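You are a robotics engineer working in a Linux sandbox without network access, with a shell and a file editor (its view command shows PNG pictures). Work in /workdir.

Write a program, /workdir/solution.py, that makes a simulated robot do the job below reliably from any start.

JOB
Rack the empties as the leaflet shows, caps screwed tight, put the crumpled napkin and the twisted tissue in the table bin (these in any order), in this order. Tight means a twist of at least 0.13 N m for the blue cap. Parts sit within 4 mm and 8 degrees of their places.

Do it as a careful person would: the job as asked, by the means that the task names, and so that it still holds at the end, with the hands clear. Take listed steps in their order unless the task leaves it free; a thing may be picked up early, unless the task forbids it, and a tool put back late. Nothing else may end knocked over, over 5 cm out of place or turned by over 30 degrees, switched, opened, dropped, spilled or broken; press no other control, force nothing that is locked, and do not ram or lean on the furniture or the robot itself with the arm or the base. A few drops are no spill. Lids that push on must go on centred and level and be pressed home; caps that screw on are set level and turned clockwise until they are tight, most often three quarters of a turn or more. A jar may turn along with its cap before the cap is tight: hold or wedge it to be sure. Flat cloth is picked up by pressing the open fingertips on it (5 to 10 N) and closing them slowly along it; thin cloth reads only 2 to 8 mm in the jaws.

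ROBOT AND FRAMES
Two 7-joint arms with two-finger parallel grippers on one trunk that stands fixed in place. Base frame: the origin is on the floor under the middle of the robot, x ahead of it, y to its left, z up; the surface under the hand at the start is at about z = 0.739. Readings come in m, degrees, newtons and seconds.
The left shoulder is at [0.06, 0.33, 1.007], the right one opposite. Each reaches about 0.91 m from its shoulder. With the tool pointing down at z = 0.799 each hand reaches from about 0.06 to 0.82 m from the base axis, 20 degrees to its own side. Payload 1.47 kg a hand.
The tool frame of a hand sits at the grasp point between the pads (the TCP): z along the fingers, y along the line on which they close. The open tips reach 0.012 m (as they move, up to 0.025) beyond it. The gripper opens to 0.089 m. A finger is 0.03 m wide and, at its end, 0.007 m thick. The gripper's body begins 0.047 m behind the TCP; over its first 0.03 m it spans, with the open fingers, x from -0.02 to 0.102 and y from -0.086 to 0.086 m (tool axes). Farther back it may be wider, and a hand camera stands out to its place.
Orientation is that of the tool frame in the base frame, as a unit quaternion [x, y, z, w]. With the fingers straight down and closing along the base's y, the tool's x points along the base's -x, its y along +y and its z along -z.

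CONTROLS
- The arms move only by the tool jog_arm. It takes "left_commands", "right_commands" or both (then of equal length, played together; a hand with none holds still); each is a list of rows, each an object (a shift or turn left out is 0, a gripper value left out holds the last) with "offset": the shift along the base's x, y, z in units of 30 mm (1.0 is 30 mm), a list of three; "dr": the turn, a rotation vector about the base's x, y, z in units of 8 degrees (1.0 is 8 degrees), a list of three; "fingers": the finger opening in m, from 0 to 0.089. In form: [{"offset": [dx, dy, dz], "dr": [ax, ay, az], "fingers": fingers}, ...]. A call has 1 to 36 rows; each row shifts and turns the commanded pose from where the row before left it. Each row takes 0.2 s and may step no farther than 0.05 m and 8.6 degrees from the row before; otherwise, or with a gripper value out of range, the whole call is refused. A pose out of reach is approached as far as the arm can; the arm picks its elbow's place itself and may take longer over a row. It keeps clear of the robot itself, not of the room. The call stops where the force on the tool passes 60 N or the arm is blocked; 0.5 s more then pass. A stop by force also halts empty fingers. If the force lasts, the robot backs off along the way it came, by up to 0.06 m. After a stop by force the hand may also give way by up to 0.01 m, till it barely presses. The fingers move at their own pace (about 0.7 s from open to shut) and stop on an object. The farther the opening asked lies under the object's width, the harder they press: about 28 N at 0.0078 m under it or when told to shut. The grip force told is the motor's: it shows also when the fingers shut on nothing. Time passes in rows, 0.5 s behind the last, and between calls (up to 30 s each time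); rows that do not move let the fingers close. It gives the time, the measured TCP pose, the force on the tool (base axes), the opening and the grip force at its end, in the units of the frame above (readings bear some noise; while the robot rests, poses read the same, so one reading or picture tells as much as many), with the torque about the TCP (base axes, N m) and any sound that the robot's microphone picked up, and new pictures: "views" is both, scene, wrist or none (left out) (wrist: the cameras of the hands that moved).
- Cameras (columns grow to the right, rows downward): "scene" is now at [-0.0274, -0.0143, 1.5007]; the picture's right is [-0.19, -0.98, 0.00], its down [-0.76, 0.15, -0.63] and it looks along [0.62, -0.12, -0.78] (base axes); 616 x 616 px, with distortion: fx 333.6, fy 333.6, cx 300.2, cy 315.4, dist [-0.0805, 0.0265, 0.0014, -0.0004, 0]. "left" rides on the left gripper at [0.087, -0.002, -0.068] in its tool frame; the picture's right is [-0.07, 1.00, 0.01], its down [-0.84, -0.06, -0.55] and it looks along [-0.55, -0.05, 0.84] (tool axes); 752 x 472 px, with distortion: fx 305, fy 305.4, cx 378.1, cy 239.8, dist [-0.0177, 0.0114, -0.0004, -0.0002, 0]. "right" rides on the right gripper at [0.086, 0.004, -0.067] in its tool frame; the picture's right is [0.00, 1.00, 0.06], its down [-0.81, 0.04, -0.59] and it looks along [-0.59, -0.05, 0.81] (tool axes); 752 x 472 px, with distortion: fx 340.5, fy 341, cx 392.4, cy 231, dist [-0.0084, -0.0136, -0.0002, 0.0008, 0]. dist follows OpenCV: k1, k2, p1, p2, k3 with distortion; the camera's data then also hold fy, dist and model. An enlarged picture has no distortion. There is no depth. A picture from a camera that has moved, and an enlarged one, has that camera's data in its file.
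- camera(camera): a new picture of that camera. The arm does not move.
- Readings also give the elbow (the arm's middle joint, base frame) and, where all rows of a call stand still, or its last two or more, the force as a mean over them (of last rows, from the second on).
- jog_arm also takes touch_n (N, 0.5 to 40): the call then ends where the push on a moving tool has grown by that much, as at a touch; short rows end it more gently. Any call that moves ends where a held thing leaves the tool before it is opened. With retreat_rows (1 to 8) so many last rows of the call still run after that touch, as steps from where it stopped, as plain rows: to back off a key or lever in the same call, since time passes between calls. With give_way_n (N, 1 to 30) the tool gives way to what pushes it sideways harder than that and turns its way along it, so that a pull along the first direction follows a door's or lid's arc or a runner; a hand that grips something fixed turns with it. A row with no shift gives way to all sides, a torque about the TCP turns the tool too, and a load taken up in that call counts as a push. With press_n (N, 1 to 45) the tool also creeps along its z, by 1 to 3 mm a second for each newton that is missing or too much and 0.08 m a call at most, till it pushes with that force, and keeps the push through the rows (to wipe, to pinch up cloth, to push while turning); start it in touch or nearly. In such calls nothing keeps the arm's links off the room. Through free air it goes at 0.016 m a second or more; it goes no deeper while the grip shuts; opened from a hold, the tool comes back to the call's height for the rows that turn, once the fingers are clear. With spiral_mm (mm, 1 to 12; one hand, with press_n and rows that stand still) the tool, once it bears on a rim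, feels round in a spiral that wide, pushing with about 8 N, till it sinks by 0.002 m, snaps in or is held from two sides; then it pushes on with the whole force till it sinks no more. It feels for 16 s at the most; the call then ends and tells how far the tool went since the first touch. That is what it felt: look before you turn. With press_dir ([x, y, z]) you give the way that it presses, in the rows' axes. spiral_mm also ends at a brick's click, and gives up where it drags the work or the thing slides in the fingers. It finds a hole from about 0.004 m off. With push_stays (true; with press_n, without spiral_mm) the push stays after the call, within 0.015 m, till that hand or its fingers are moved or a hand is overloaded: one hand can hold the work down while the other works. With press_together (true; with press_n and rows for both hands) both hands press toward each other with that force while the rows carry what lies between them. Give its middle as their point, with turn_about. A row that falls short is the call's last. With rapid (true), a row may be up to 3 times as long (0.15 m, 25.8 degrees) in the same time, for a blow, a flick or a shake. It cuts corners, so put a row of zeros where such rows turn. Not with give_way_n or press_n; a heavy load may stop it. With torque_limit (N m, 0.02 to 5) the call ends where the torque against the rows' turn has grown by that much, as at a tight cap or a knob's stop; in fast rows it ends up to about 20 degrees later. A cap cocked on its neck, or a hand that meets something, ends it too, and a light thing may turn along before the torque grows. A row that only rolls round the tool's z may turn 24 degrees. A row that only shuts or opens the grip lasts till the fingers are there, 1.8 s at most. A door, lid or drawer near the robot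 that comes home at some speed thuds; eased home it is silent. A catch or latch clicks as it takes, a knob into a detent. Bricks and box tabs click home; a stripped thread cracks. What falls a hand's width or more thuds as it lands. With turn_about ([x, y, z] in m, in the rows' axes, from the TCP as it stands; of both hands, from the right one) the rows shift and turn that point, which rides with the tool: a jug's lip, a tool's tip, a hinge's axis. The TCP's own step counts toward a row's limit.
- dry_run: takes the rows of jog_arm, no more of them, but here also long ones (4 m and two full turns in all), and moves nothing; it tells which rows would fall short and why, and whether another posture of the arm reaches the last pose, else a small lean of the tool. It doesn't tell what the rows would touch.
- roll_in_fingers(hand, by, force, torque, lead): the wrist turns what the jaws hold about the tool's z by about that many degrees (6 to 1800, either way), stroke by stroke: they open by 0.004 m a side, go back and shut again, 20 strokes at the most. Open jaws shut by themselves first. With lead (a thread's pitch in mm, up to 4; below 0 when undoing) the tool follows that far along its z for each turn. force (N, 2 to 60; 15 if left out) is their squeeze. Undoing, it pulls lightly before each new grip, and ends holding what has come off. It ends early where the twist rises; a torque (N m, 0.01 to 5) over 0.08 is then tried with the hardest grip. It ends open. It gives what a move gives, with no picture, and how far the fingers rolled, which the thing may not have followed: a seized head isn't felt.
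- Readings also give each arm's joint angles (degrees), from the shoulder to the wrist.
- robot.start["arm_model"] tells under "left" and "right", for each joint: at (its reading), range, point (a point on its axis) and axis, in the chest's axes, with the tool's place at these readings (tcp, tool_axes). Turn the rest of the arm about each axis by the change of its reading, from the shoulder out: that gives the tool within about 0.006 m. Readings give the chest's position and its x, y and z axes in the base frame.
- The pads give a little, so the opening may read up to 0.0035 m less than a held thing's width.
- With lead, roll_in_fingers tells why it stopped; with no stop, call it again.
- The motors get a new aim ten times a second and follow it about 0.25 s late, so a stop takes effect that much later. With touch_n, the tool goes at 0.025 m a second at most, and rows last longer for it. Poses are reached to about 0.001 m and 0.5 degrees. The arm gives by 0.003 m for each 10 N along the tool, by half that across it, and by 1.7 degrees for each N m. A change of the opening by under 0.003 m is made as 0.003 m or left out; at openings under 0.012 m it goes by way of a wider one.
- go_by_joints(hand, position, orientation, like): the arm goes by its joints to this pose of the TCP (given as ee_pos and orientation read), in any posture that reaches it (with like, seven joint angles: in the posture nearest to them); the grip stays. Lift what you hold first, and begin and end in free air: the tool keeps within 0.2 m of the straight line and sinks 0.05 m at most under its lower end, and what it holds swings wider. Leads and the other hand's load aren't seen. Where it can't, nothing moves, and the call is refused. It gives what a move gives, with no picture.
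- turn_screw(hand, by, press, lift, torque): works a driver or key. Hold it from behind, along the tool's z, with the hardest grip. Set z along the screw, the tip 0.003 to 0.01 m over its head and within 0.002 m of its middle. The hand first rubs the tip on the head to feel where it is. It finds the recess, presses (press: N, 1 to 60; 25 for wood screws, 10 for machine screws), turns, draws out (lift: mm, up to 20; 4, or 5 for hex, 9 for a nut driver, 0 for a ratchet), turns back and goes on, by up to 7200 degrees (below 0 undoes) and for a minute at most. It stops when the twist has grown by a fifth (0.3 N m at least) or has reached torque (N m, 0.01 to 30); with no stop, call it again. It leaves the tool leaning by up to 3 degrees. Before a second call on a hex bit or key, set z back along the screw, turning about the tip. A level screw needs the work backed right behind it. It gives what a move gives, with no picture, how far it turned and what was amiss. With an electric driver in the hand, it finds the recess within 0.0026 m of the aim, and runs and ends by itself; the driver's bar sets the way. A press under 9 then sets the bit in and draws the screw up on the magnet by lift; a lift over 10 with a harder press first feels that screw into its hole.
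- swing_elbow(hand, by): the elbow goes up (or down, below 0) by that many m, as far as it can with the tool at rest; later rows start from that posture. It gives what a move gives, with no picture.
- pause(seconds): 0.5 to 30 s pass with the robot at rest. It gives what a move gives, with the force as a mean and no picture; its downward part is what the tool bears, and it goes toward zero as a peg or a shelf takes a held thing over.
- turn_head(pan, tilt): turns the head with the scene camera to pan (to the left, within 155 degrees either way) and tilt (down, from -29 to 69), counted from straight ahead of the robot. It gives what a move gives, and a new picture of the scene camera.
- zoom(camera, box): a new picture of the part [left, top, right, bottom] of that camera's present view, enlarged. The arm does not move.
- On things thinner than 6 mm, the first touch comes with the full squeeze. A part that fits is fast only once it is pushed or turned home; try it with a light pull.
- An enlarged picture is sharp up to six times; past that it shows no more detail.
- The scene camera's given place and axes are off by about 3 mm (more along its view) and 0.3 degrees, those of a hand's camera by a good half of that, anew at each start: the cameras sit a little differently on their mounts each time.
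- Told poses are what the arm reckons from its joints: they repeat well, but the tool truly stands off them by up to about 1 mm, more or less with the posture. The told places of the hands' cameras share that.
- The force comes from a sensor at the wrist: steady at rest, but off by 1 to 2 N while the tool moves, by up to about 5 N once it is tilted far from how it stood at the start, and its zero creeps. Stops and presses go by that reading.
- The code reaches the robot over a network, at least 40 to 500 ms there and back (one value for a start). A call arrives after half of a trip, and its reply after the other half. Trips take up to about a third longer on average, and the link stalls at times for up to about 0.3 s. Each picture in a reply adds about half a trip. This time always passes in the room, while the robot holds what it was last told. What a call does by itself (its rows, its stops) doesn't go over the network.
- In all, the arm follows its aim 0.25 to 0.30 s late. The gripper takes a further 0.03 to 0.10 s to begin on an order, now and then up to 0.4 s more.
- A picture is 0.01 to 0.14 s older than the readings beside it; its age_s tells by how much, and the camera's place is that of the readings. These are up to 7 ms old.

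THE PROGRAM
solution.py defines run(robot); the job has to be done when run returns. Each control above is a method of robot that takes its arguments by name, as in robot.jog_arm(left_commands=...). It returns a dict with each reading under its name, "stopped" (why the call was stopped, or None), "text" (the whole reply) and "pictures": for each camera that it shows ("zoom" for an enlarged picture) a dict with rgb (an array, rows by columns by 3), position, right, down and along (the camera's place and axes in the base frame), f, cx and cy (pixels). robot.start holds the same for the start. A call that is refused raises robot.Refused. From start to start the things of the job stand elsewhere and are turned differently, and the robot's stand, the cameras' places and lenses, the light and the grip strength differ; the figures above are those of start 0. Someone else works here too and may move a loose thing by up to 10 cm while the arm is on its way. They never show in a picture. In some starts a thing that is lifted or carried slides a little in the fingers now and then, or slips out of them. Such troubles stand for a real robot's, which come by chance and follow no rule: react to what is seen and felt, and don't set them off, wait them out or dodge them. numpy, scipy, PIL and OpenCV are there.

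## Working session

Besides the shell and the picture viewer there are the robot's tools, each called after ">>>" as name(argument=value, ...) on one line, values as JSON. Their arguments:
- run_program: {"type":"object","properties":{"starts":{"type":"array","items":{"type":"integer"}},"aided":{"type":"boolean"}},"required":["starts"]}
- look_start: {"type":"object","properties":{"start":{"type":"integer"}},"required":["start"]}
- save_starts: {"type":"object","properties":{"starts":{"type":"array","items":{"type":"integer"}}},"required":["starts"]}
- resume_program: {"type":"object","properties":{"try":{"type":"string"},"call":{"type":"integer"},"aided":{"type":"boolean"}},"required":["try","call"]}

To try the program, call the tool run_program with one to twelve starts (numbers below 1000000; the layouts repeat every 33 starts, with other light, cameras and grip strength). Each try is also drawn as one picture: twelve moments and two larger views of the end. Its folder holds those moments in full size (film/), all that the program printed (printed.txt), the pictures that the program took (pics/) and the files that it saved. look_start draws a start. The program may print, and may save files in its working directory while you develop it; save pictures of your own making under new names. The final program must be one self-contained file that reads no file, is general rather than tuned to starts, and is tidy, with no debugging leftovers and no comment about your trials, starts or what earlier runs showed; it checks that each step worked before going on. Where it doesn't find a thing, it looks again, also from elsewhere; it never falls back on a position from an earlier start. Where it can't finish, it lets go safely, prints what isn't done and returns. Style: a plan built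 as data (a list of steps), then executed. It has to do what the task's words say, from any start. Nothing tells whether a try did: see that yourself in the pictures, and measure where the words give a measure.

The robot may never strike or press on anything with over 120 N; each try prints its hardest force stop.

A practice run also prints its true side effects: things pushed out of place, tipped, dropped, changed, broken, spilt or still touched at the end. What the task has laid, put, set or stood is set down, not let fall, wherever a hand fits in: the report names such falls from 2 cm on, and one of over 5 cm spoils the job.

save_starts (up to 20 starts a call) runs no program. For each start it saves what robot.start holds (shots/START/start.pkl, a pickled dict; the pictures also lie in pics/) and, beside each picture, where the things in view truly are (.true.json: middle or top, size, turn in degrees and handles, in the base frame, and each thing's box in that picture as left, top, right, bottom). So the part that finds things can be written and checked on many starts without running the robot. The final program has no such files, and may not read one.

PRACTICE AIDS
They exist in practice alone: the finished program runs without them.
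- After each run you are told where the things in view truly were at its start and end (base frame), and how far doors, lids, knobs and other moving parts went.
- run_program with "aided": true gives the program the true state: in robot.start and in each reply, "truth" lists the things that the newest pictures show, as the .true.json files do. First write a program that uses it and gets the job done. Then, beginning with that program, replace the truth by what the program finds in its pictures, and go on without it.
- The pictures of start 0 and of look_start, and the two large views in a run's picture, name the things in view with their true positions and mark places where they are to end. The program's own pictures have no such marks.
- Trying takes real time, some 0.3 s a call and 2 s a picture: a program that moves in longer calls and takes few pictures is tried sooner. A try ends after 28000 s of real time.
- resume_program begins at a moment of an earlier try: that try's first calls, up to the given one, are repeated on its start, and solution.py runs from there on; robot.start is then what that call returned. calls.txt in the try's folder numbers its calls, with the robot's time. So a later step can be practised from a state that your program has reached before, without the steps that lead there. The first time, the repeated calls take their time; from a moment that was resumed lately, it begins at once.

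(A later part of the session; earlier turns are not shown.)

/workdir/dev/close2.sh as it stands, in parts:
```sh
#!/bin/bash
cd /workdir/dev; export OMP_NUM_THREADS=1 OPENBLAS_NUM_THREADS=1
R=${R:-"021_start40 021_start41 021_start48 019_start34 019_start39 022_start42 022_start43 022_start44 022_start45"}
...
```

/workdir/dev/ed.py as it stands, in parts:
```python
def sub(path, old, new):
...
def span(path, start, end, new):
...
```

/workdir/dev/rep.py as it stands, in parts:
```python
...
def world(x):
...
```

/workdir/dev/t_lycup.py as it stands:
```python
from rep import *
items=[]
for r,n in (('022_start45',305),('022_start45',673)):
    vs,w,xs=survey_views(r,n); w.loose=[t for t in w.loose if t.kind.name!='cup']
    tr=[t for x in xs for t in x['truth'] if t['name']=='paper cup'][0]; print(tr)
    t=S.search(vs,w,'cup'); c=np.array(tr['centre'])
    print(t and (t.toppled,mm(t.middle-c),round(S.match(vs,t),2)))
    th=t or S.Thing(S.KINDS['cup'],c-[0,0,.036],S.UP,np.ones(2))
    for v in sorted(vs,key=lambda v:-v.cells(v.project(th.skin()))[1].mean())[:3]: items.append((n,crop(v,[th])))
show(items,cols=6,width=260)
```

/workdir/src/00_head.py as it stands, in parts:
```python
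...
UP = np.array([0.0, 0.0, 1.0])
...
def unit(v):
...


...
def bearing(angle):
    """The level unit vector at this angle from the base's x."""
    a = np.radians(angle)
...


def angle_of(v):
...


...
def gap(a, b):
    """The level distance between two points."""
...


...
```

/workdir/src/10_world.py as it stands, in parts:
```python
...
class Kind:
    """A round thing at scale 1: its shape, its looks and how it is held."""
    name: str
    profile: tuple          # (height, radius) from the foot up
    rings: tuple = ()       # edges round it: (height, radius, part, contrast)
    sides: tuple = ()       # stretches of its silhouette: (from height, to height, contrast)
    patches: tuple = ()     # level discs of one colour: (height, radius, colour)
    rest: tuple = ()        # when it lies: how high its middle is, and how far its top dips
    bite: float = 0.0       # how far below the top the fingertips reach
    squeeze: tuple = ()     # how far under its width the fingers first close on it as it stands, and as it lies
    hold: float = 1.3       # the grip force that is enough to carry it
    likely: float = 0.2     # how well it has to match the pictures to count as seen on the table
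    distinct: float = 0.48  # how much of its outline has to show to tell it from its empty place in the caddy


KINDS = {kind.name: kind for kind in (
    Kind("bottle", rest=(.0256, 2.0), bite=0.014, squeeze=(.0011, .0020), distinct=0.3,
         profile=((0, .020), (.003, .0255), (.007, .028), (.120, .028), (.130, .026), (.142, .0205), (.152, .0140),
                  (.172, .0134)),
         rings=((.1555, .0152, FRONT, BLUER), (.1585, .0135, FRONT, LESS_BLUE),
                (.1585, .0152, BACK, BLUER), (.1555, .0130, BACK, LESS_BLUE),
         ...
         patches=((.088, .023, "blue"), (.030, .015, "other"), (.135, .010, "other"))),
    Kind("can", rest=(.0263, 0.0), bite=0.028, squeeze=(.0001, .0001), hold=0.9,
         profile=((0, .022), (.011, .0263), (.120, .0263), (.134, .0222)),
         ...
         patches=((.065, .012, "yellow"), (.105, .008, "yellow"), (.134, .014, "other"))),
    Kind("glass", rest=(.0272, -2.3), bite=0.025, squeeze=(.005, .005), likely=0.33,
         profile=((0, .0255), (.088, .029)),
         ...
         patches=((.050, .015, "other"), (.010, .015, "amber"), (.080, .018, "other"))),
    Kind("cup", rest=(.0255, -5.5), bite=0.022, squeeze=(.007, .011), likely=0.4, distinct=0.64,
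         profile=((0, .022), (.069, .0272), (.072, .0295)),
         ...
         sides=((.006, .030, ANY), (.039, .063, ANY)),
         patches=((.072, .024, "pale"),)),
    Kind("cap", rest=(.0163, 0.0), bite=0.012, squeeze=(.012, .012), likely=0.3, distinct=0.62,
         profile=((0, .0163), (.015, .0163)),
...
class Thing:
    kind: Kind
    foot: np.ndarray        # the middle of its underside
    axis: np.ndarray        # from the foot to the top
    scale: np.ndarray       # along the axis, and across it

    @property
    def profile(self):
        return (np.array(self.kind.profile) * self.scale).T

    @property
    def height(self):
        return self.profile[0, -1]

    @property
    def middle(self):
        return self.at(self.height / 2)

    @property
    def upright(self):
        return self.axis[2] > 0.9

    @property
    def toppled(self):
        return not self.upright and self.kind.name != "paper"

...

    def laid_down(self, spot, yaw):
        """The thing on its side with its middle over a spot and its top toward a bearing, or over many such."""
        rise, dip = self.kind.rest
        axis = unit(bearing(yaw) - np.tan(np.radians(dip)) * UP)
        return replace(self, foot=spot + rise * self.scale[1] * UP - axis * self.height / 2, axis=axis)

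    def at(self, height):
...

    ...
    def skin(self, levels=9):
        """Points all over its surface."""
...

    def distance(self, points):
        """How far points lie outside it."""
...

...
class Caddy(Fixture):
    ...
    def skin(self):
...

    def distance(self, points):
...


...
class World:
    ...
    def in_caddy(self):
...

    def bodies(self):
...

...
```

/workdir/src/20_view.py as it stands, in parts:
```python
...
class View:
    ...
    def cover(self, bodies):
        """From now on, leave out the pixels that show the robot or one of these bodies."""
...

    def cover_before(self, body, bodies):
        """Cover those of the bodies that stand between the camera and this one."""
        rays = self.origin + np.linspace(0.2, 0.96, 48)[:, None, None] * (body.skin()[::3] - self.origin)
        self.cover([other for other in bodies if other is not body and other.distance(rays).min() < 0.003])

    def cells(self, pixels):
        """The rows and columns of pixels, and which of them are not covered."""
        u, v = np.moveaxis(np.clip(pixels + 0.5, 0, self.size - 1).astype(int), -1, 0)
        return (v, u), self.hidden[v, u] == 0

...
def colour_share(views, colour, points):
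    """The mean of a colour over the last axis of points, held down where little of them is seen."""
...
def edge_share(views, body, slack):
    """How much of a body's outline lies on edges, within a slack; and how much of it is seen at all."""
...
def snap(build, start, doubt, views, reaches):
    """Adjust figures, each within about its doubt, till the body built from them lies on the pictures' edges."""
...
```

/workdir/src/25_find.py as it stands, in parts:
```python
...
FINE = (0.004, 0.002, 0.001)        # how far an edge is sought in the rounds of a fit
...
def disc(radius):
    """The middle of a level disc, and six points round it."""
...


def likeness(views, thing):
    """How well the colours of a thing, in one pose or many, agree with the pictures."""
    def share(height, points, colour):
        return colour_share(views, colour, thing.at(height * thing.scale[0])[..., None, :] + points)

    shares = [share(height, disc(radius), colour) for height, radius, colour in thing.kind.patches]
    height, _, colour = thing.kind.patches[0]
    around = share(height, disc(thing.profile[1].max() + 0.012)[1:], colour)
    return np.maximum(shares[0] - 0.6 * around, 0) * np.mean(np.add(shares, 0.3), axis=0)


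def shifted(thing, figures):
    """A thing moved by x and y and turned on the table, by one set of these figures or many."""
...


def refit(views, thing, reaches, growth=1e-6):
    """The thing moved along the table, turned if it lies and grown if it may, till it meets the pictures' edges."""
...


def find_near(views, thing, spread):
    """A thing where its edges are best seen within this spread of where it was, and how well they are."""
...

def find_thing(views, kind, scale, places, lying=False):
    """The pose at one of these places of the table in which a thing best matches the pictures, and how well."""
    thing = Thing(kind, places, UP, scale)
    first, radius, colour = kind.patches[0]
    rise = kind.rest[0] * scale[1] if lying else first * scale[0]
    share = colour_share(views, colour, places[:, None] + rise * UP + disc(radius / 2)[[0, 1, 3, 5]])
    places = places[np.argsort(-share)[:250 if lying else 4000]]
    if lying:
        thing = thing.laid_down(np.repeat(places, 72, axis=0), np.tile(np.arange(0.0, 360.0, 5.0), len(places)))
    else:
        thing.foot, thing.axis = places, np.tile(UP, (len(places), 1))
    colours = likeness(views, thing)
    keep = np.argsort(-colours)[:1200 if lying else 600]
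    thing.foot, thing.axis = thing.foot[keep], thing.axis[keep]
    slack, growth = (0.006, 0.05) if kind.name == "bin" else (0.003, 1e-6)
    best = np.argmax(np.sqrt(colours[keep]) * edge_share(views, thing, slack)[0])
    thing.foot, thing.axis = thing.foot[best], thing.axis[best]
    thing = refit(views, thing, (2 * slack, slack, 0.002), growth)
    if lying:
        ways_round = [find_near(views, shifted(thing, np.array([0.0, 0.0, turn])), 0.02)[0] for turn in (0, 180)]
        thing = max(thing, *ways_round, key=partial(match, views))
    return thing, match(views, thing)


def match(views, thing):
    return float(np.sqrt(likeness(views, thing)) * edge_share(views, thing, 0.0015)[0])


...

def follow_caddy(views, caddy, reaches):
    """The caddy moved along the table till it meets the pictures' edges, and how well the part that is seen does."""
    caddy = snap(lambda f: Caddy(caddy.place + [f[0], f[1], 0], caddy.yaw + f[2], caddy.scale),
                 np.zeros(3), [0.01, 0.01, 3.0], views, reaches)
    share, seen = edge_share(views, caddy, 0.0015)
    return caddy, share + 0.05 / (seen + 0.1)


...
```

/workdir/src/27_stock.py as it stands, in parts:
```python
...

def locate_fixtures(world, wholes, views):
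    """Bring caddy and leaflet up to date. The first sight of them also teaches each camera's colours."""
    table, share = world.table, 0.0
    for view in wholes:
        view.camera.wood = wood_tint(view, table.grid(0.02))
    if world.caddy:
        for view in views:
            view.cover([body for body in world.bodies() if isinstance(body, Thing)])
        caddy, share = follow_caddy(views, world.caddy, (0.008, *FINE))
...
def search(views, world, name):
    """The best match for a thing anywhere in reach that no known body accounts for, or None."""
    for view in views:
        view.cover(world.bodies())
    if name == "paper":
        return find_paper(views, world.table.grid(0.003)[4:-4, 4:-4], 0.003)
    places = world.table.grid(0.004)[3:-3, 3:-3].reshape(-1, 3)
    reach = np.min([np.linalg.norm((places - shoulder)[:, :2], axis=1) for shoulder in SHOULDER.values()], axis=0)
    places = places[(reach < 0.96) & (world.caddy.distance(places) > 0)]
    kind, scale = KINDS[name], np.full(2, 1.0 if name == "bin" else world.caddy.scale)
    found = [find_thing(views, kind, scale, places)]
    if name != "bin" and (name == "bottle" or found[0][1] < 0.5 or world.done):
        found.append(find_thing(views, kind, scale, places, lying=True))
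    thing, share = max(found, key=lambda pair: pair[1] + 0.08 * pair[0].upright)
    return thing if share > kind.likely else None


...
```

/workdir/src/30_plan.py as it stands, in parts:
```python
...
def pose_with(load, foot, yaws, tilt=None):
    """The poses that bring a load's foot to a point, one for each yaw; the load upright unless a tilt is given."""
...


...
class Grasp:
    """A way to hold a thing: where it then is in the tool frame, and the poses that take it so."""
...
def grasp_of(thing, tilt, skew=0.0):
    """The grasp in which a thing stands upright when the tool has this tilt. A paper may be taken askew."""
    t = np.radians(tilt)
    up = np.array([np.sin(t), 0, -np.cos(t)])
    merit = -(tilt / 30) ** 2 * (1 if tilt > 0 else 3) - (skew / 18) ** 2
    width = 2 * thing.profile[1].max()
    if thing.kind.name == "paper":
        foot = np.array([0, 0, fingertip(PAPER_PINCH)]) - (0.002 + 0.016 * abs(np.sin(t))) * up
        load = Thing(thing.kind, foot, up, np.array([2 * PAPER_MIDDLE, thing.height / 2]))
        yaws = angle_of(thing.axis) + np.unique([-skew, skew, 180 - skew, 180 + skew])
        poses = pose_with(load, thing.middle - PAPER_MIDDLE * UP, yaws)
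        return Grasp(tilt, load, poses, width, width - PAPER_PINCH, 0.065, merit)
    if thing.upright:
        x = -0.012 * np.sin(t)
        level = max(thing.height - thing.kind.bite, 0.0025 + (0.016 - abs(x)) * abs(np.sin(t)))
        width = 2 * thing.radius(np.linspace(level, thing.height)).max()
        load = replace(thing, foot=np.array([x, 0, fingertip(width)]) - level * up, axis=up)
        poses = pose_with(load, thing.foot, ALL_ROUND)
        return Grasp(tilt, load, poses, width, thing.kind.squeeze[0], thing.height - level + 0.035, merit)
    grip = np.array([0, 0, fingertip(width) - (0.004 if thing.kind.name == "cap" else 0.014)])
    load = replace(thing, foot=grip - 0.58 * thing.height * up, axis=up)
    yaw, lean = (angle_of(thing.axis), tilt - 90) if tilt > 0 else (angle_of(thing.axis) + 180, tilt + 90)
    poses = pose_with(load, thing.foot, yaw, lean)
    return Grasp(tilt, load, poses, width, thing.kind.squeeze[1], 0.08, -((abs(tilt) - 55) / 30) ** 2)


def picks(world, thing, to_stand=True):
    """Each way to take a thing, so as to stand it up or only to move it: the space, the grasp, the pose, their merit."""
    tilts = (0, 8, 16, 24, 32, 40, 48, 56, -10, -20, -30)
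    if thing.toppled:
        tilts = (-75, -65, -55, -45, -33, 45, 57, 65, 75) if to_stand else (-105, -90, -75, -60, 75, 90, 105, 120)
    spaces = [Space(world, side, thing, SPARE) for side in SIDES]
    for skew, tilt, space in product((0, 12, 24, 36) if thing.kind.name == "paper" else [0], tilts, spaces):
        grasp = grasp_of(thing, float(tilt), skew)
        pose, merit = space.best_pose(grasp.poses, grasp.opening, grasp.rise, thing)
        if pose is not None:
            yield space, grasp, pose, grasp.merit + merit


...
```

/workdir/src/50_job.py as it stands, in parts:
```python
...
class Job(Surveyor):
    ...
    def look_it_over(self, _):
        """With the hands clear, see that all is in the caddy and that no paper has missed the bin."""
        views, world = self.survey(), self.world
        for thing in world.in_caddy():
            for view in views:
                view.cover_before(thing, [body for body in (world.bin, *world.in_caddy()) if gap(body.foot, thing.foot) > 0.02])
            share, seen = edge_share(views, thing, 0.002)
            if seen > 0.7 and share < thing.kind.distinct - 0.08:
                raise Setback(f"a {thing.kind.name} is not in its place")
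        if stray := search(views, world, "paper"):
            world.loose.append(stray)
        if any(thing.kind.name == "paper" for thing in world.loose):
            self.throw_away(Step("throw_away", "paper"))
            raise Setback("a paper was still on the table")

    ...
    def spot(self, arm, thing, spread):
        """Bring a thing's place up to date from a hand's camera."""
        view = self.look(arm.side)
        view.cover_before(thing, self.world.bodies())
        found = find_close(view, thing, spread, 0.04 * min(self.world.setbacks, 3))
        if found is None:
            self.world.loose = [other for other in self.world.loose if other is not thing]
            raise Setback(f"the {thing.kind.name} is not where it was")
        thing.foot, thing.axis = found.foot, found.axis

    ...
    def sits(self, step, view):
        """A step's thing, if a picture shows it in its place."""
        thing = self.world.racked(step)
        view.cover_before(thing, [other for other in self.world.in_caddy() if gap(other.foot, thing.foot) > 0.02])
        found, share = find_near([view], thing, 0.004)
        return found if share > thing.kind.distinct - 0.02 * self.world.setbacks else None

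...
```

```bash
cd /workdir; cp -r src /tmp/src_067; cp -r src dev/src_067; cd dev; cat exp/topple.py; cat > /tmp/e.py <<'EOF'
import sys; sys.path.insert(0,'/workdir/dev')
from ed import *
W='src/10_world.py'
sub(W,'''    rest: tuple = ()        # when it lies: how high its middle is, and how far its top dips
''','''    flank: tuple = ()       # the patches that it shows on its side, if they are others
    rest: float = 90.0      # how far from upright it lies on a level top
    give: float = 0.0       # how much lower it then lies than its shape suggests
''')
sub(W,'rest=(.0256, 2.0)','rest=92.0, give=0.0036')
sub(W,'rest=(.0263, 0.0), ','')
sub(W,'rest=(.0272, -2.3)','rest=87.7')
sub(W,'rest=(.0255, -5.5)','rest=84.5')
sub(W,'rest=(.0163, 0.0), ','')
sub(W,'''patches=((.072, .024, "pale"),)),''','''patches=((.072, .024, "pale"),), flank=((.036, .016, "amber"),)),''')
sub(W,'''    @property
    def upright(self):
        return self.axis[2] > 0.9

    @property
    def toppled(self):
        return not self.upright and self.kind.name != "paper"
''','''    @property
    def slant(self):
        return float(np.degrees(np.arccos(np.clip(self.axis[..., 2].max(), -1, 1))))

    @property
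    def toppled(self):
        return self.slant > 5 and self.kind.name != "paper"

    @property
    def patches(self):
        return self.kind.flank if self.kind.flank and self.slant > 55 else self.kind.patches
''')
span(W,'    def laid_down','    def at(','''    def laid_down(self, spot, yaw, slant=None):
        """The thing on its side, or propped at a slant, with its middle over a spot and its top toward a bearing."""
        slant = np.radians(self.kind.rest if slant is None else slant)
        heights, radii = self.profile
        rise = np.max((radii - self.kind.give) * np.sin(slant) - (heights - self.height / 2) * np.cos(slant))
        axis = bearing(yaw) * np.sin(slant) + UP * np.cos(slant)
        return replace(self, foot=spot + rise * UP - axis * self.height / 2, axis=axis)

''')
V='src/20_view.py'
span(V,'    def cover_before','    def cells','''    def cover_before(self, thing, bodies):
        """Cover those of the bodies that stand apart from a thing, between it and the camera."""
        points = np.vstack([thing.skin()[::3], thing.middle])
        rays = self.origin + np.linspace(0.2, 0.96, 48)[:, None, None] * (points - self.origin)
        self.cover([body for body in bodies if body.distance(rays).min() < 0.003 and body.distance(points).min() > 0])

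''')
F='src/25_find.py'
sub(F,'in thing.kind.patches]\n    height, _, colour = thing.kind.patches[0]','in thing.patches]\n    height, _, colour = thing.patches[0]')
span(F,'def find_thing','def match','''def guess_pose(views, thing, places, slant, slack):
    """The pose at this slant, on one of these places, in which a thing best matches the pictures."""
    thing = thing.laid_down(np.zeros(3), np.arange(0.0, 360.0, 5.0 if slant % 180 else 360.0), slant)
    height, radius, colour = thing.patches[0]
    marks = thing.at(height * thing.scale[0])
    share = colour_share(views, colour, places[:, None] + marks[0] * UP + disc(radius / 2)[[0, 1, 3, 5]])
    places = places[np.argsort(-share)[:250 if slant % 180 else 4000]]
    thing.foot = (places[:, None] + thing.foot - marks * [1, 1, 0]).reshape(-1, 3)
    thing.axis = np.tile(thing.axis, (len(places), 1))
    colours = likeness(views, thing)
    keep = np.argsort(-colours)[:1200 if slant % 180 else 600]
    thing.foot, thing.axis = thing.foot[keep], thing.axis[keep]
    best = np.argmax(np.sqrt(colours[keep]) * edge_share(views, thing, slack)[0])
    return replace(thing, foot=thing.foot[best], axis=thing.axis[best])


def find_standing(views, thing, places):
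    slack, growth = (0.006, 0.05) if thing.kind.name == "bin" else (0.003, 1e-6)
    return refit(views, guess_pose(views, thing, places, 0, slack), (2 * slack, slack, 0.002), growth)


def find_lying(views, thing, places):
    thing = refit(views, guess_pose(views, thing, places, thing.kind.rest, 0.003), (0.006, 0.003, 0.002))
    ways_round = [find_near(views, shifted(thing, np.array([0.0, 0.0, turn])), 0.02)[0] for turn in (0, 180)]
    return max(thing, *ways_round, key=partial(match, views))


def find_propped(views, thing, places, slant):
    """A thing that has come to rest anyhow, at about this slant."""
    thing = guess_pose(views, thing, places, slant, 0.005)

    def build(figures):
        axis = unit(thing.axis + figures[3:])
        return replace(thing, foot=thing.middle + figures[:3] - axis * thing.height / 2, axis=axis)

    return snap(build, np.zeros(6), [0.01] * 3 + [0.15] * 3, views, (0.008, 0.006, *FINE))


''')
K='src/27_stock.py'
span(K,'    places = places[(reach < 0.96)','def follow','''    places, kind = places[reach < 0.96], KINDS[name]
    thing, beside = Thing(kind, places[0], UP, np.full(2, 1.0 if name == "bin" else world.caddy.scale)), world.caddy.distance(places)
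    best = find_standing(views, thing, places[beside > 0])
    share = match(views, best)
    if name == "bottle" or (name != "bin" and (share < 0.5 or world.done)):
        lying = find_lying(views, thing, places[beside > 0])
        if (lying_share := match(views, lying)) > share + 0.08:
            best, share = lying, lying_share
    if name != "bin" and share < 0.6 and world.done:
        for view in views:
            view.cover([body for body in world.bodies() if body is not world.caddy])
        places = np.vstack([places, *(places[beside < 0] + rise * Caddy.TOP * UP for rise in (0.5, 1.0))])
        propped = max((find_propped(views, thing, places, slant) for slant in SLANTS), key=partial(match, views))
        if (propped_share := match(views, propped) - 0.12) > share:
            best, share = propped, propped_share
    return best if share > kind.likely else None


''')
sub(K,'''def locate_fixtures''','''SLANTS = (0, 20, 40, 62, 85, 112, 180)      # at which a thing that has fallen is sought


def locate_fixtures''')
P='src/30_plan.py'
sub(P,'    if thing.upright:\n','    if not thing.toppled:\n')
span(P,'    yaw, lean = (angle_of(thing.axis), tilt - 90)','def picks','''    yaw, slant = angle_of(thing.axis), thing.slant
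    poses = np.vstack([pose_with(load, thing.foot, yaw, tilt - slant), pose_with(load, thing.foot, yaw + 180, tilt + slant)])
    return Grasp(tilt, load, poses, width, thing.kind.squeeze[1], 0.08, -((abs(tilt) - 0.6 * slant) / 30) ** 2)


''')
sub(P,'tilts = (-75, -65, -55, -45, -33, 45, 57, 65, 75) if to_stand else (-105, -90, -75, -60, 75, 90, 105, 120)',
'tilts = (-75, -65, -55, -45, -33, -15, 10, 28, 45, 57, 65, 75) if to_stand else (-125, -105, -90, -75, -60, 75, 90, 105, 120)')
J='src/50_job.py'
sub(J,'view.cover_before(thing, [body for body in (world.bin, *world.in_caddy()) if gap(body.foot, thing.foot) > 0.02])','view.cover_before(thing, world.bodies())')
sub(J,'view.cover_before(thing, [other for other in self.world.in_caddy() if gap(other.foot, thing.foot) > 0.02])','view.cover_before(thing, self.world.bodies())')
EOF
python /tmp/e.py; cd ..; dev/build; grep -n "upright\b" src/*.py | grep -v '"""\|#'; grep -n "find_thing\|\.rest" src/*.py dev/t_*.py dev/hooks.py | cut -c1-140; cd dev; time python t_lycup.py | grep -v name
```

```text
def run(robot):
    job = Job(robot)
    job.carry_out(PLAN[0])
    w = job.world
    mode = int(w.caddy.place[0] * 1000) % 1
    def knock(name):
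        thing = [t for t in w.loose if t.kind.name == name and t.upright][0]
        tr = relay(w, thing)
        arm = job.take(tr)
        if name == "cap":
            return arm
        job.hover(arm, tr.landing)
        p = pose_with(arm.load, tr.landing.foot + 0.045 * UP, arm.pose[3], min(arm.pose[4] + 48, 70))[0]
        tl = [t for t in (48, 40, 34, -34, -40) if Space(w, arm.side).clearance(pose_with(arm.load, tr.landing.foot + 0.02 * UP, arm.pose[3], arm.pose[4] + t), 0.088)[0] > 0.003]
        if not tl: raise Setback("no tilt")
        p = pose_with(arm.load, tr.landing.foot + 0.045 * UP, arm.pose[3], arm.pose[4] + tl[0])[0]
        arm.move(p)
        arm.feel_down(raised(p, -0.035), 2.5, 0.002)
        arm.grip(0.088); arm.grasp = None
        arm.move(raised(arm.pose, 0.12))
        job.survey()
    try:
        job.turn_over(knock("cap"))
        job.survey()
        arm = knock("cap")
        orig, n = Arm.pinch, [0]
        def once(self, *a):
            n[0] += 1
            if n[0] == 2: raise Setback("left on edge")
            orig(self, *a)
        Arm.pinch = once
        try: job.turn_over(arm)
        except Setback as e: print("SETUP", e)
        Arm.pinch = orig
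        job.free_hands(); w.loose.pop(); job.survey()
    except Setback as e:
        print("SETUP", e); job.free_hands(); job.survey()
    for name in ("can", "glass", "cup"):
        try: knock(name)
        except Exception as e:
            print("SETUP", repr(e)); job.free_hands(); job.survey()
    print("SETUP DONE")
    try:
        for step in PLAN[1:]:
            if not job.carry_out(step):
                job.free_hands()
            print("Done:", step)
    finally:
        job.wind_up()
2192 solution.py
src/10_world.py:117:        slant = np.radians(self.kind.rest if slant is None else slant)
src/25_find.py:140:    thing = refit(views, guess_pose(views, thing, places, thing.kind.rest, 0.003), (0.006, 0.003, 0.002))
dev/t_ly.py:12:        out+=f' {th.kind.name} '+'/'.join(f'{S.find_thing(use,th.kind,th.scale,G,ly)[1]*100:.0f}' for ly in (0,1))
dev/t_things.py:16:    out+=' ('+' '.join(f'{S.find_thing(use,S.KINDS[n],np.full(2,w.caddy.scale),G,ly)[1]*100:.0f}' for n,ly in(('glass',0)
(True, '[0.3 0.1 0.9]', 0.64)
(True, '[2.3 0.1 0.9]', 0.9)
real	0m21.438s
user	0m21.266s
sys	0m0.771s
```

```bash
cd /workdir; ls; ls dev dev/exp src; wc -l src/*.py
```

```text
dev
out
pics
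runs
shots
solution.py
src
start0
dev:
__pycache__
all.sh
build
close2.sh
core.py
crops.py
data.py
ed.py
exp
fallback_037.py
flags
grips
grips.py
gx
gy
gz
handgrid.py
hooks.py
last
learn.py
lib0.py
m.py
mkexp
mont.py
objgrid.py
rect.py
rep.py
resid.py
series.py
sits.sh
src_067
stats.py
sum
t_caddy.py
t_close.py
t_leaf.py
t_ly.py
t_lycan.py
t_lycup.py
t_lying.py
t_neck.py
t_over.py
t_paper.py
t_plan.py
t_sits.py
t_slide.py
t_table.py
t_things.py
t_tip.py
top.py
truths.py
vis.py
wrap.py
wx
wx2

dev/exp:
bed.py
centre.py
faint.py
first.py
flip.py
glass.py
grips.py
ly.py
topple.py

src:
00_head.py
05_steps.py
10_world.py
15_hand.py
20_view.py
25_find.py
27_stock.py
30_plan.py
40_arms.py
50_job.py
    75 src/00_head.py
    31 src/05_steps.py
   340 src/10_world.py
    95 src/15_hand.py
   193 src/20_view.py
   222 src/25_find.py
    95 src/27_stock.py
   414 src/30_plan.py
   170 src/40_arms.py
   550 src/50_job.py
  2185 total
```

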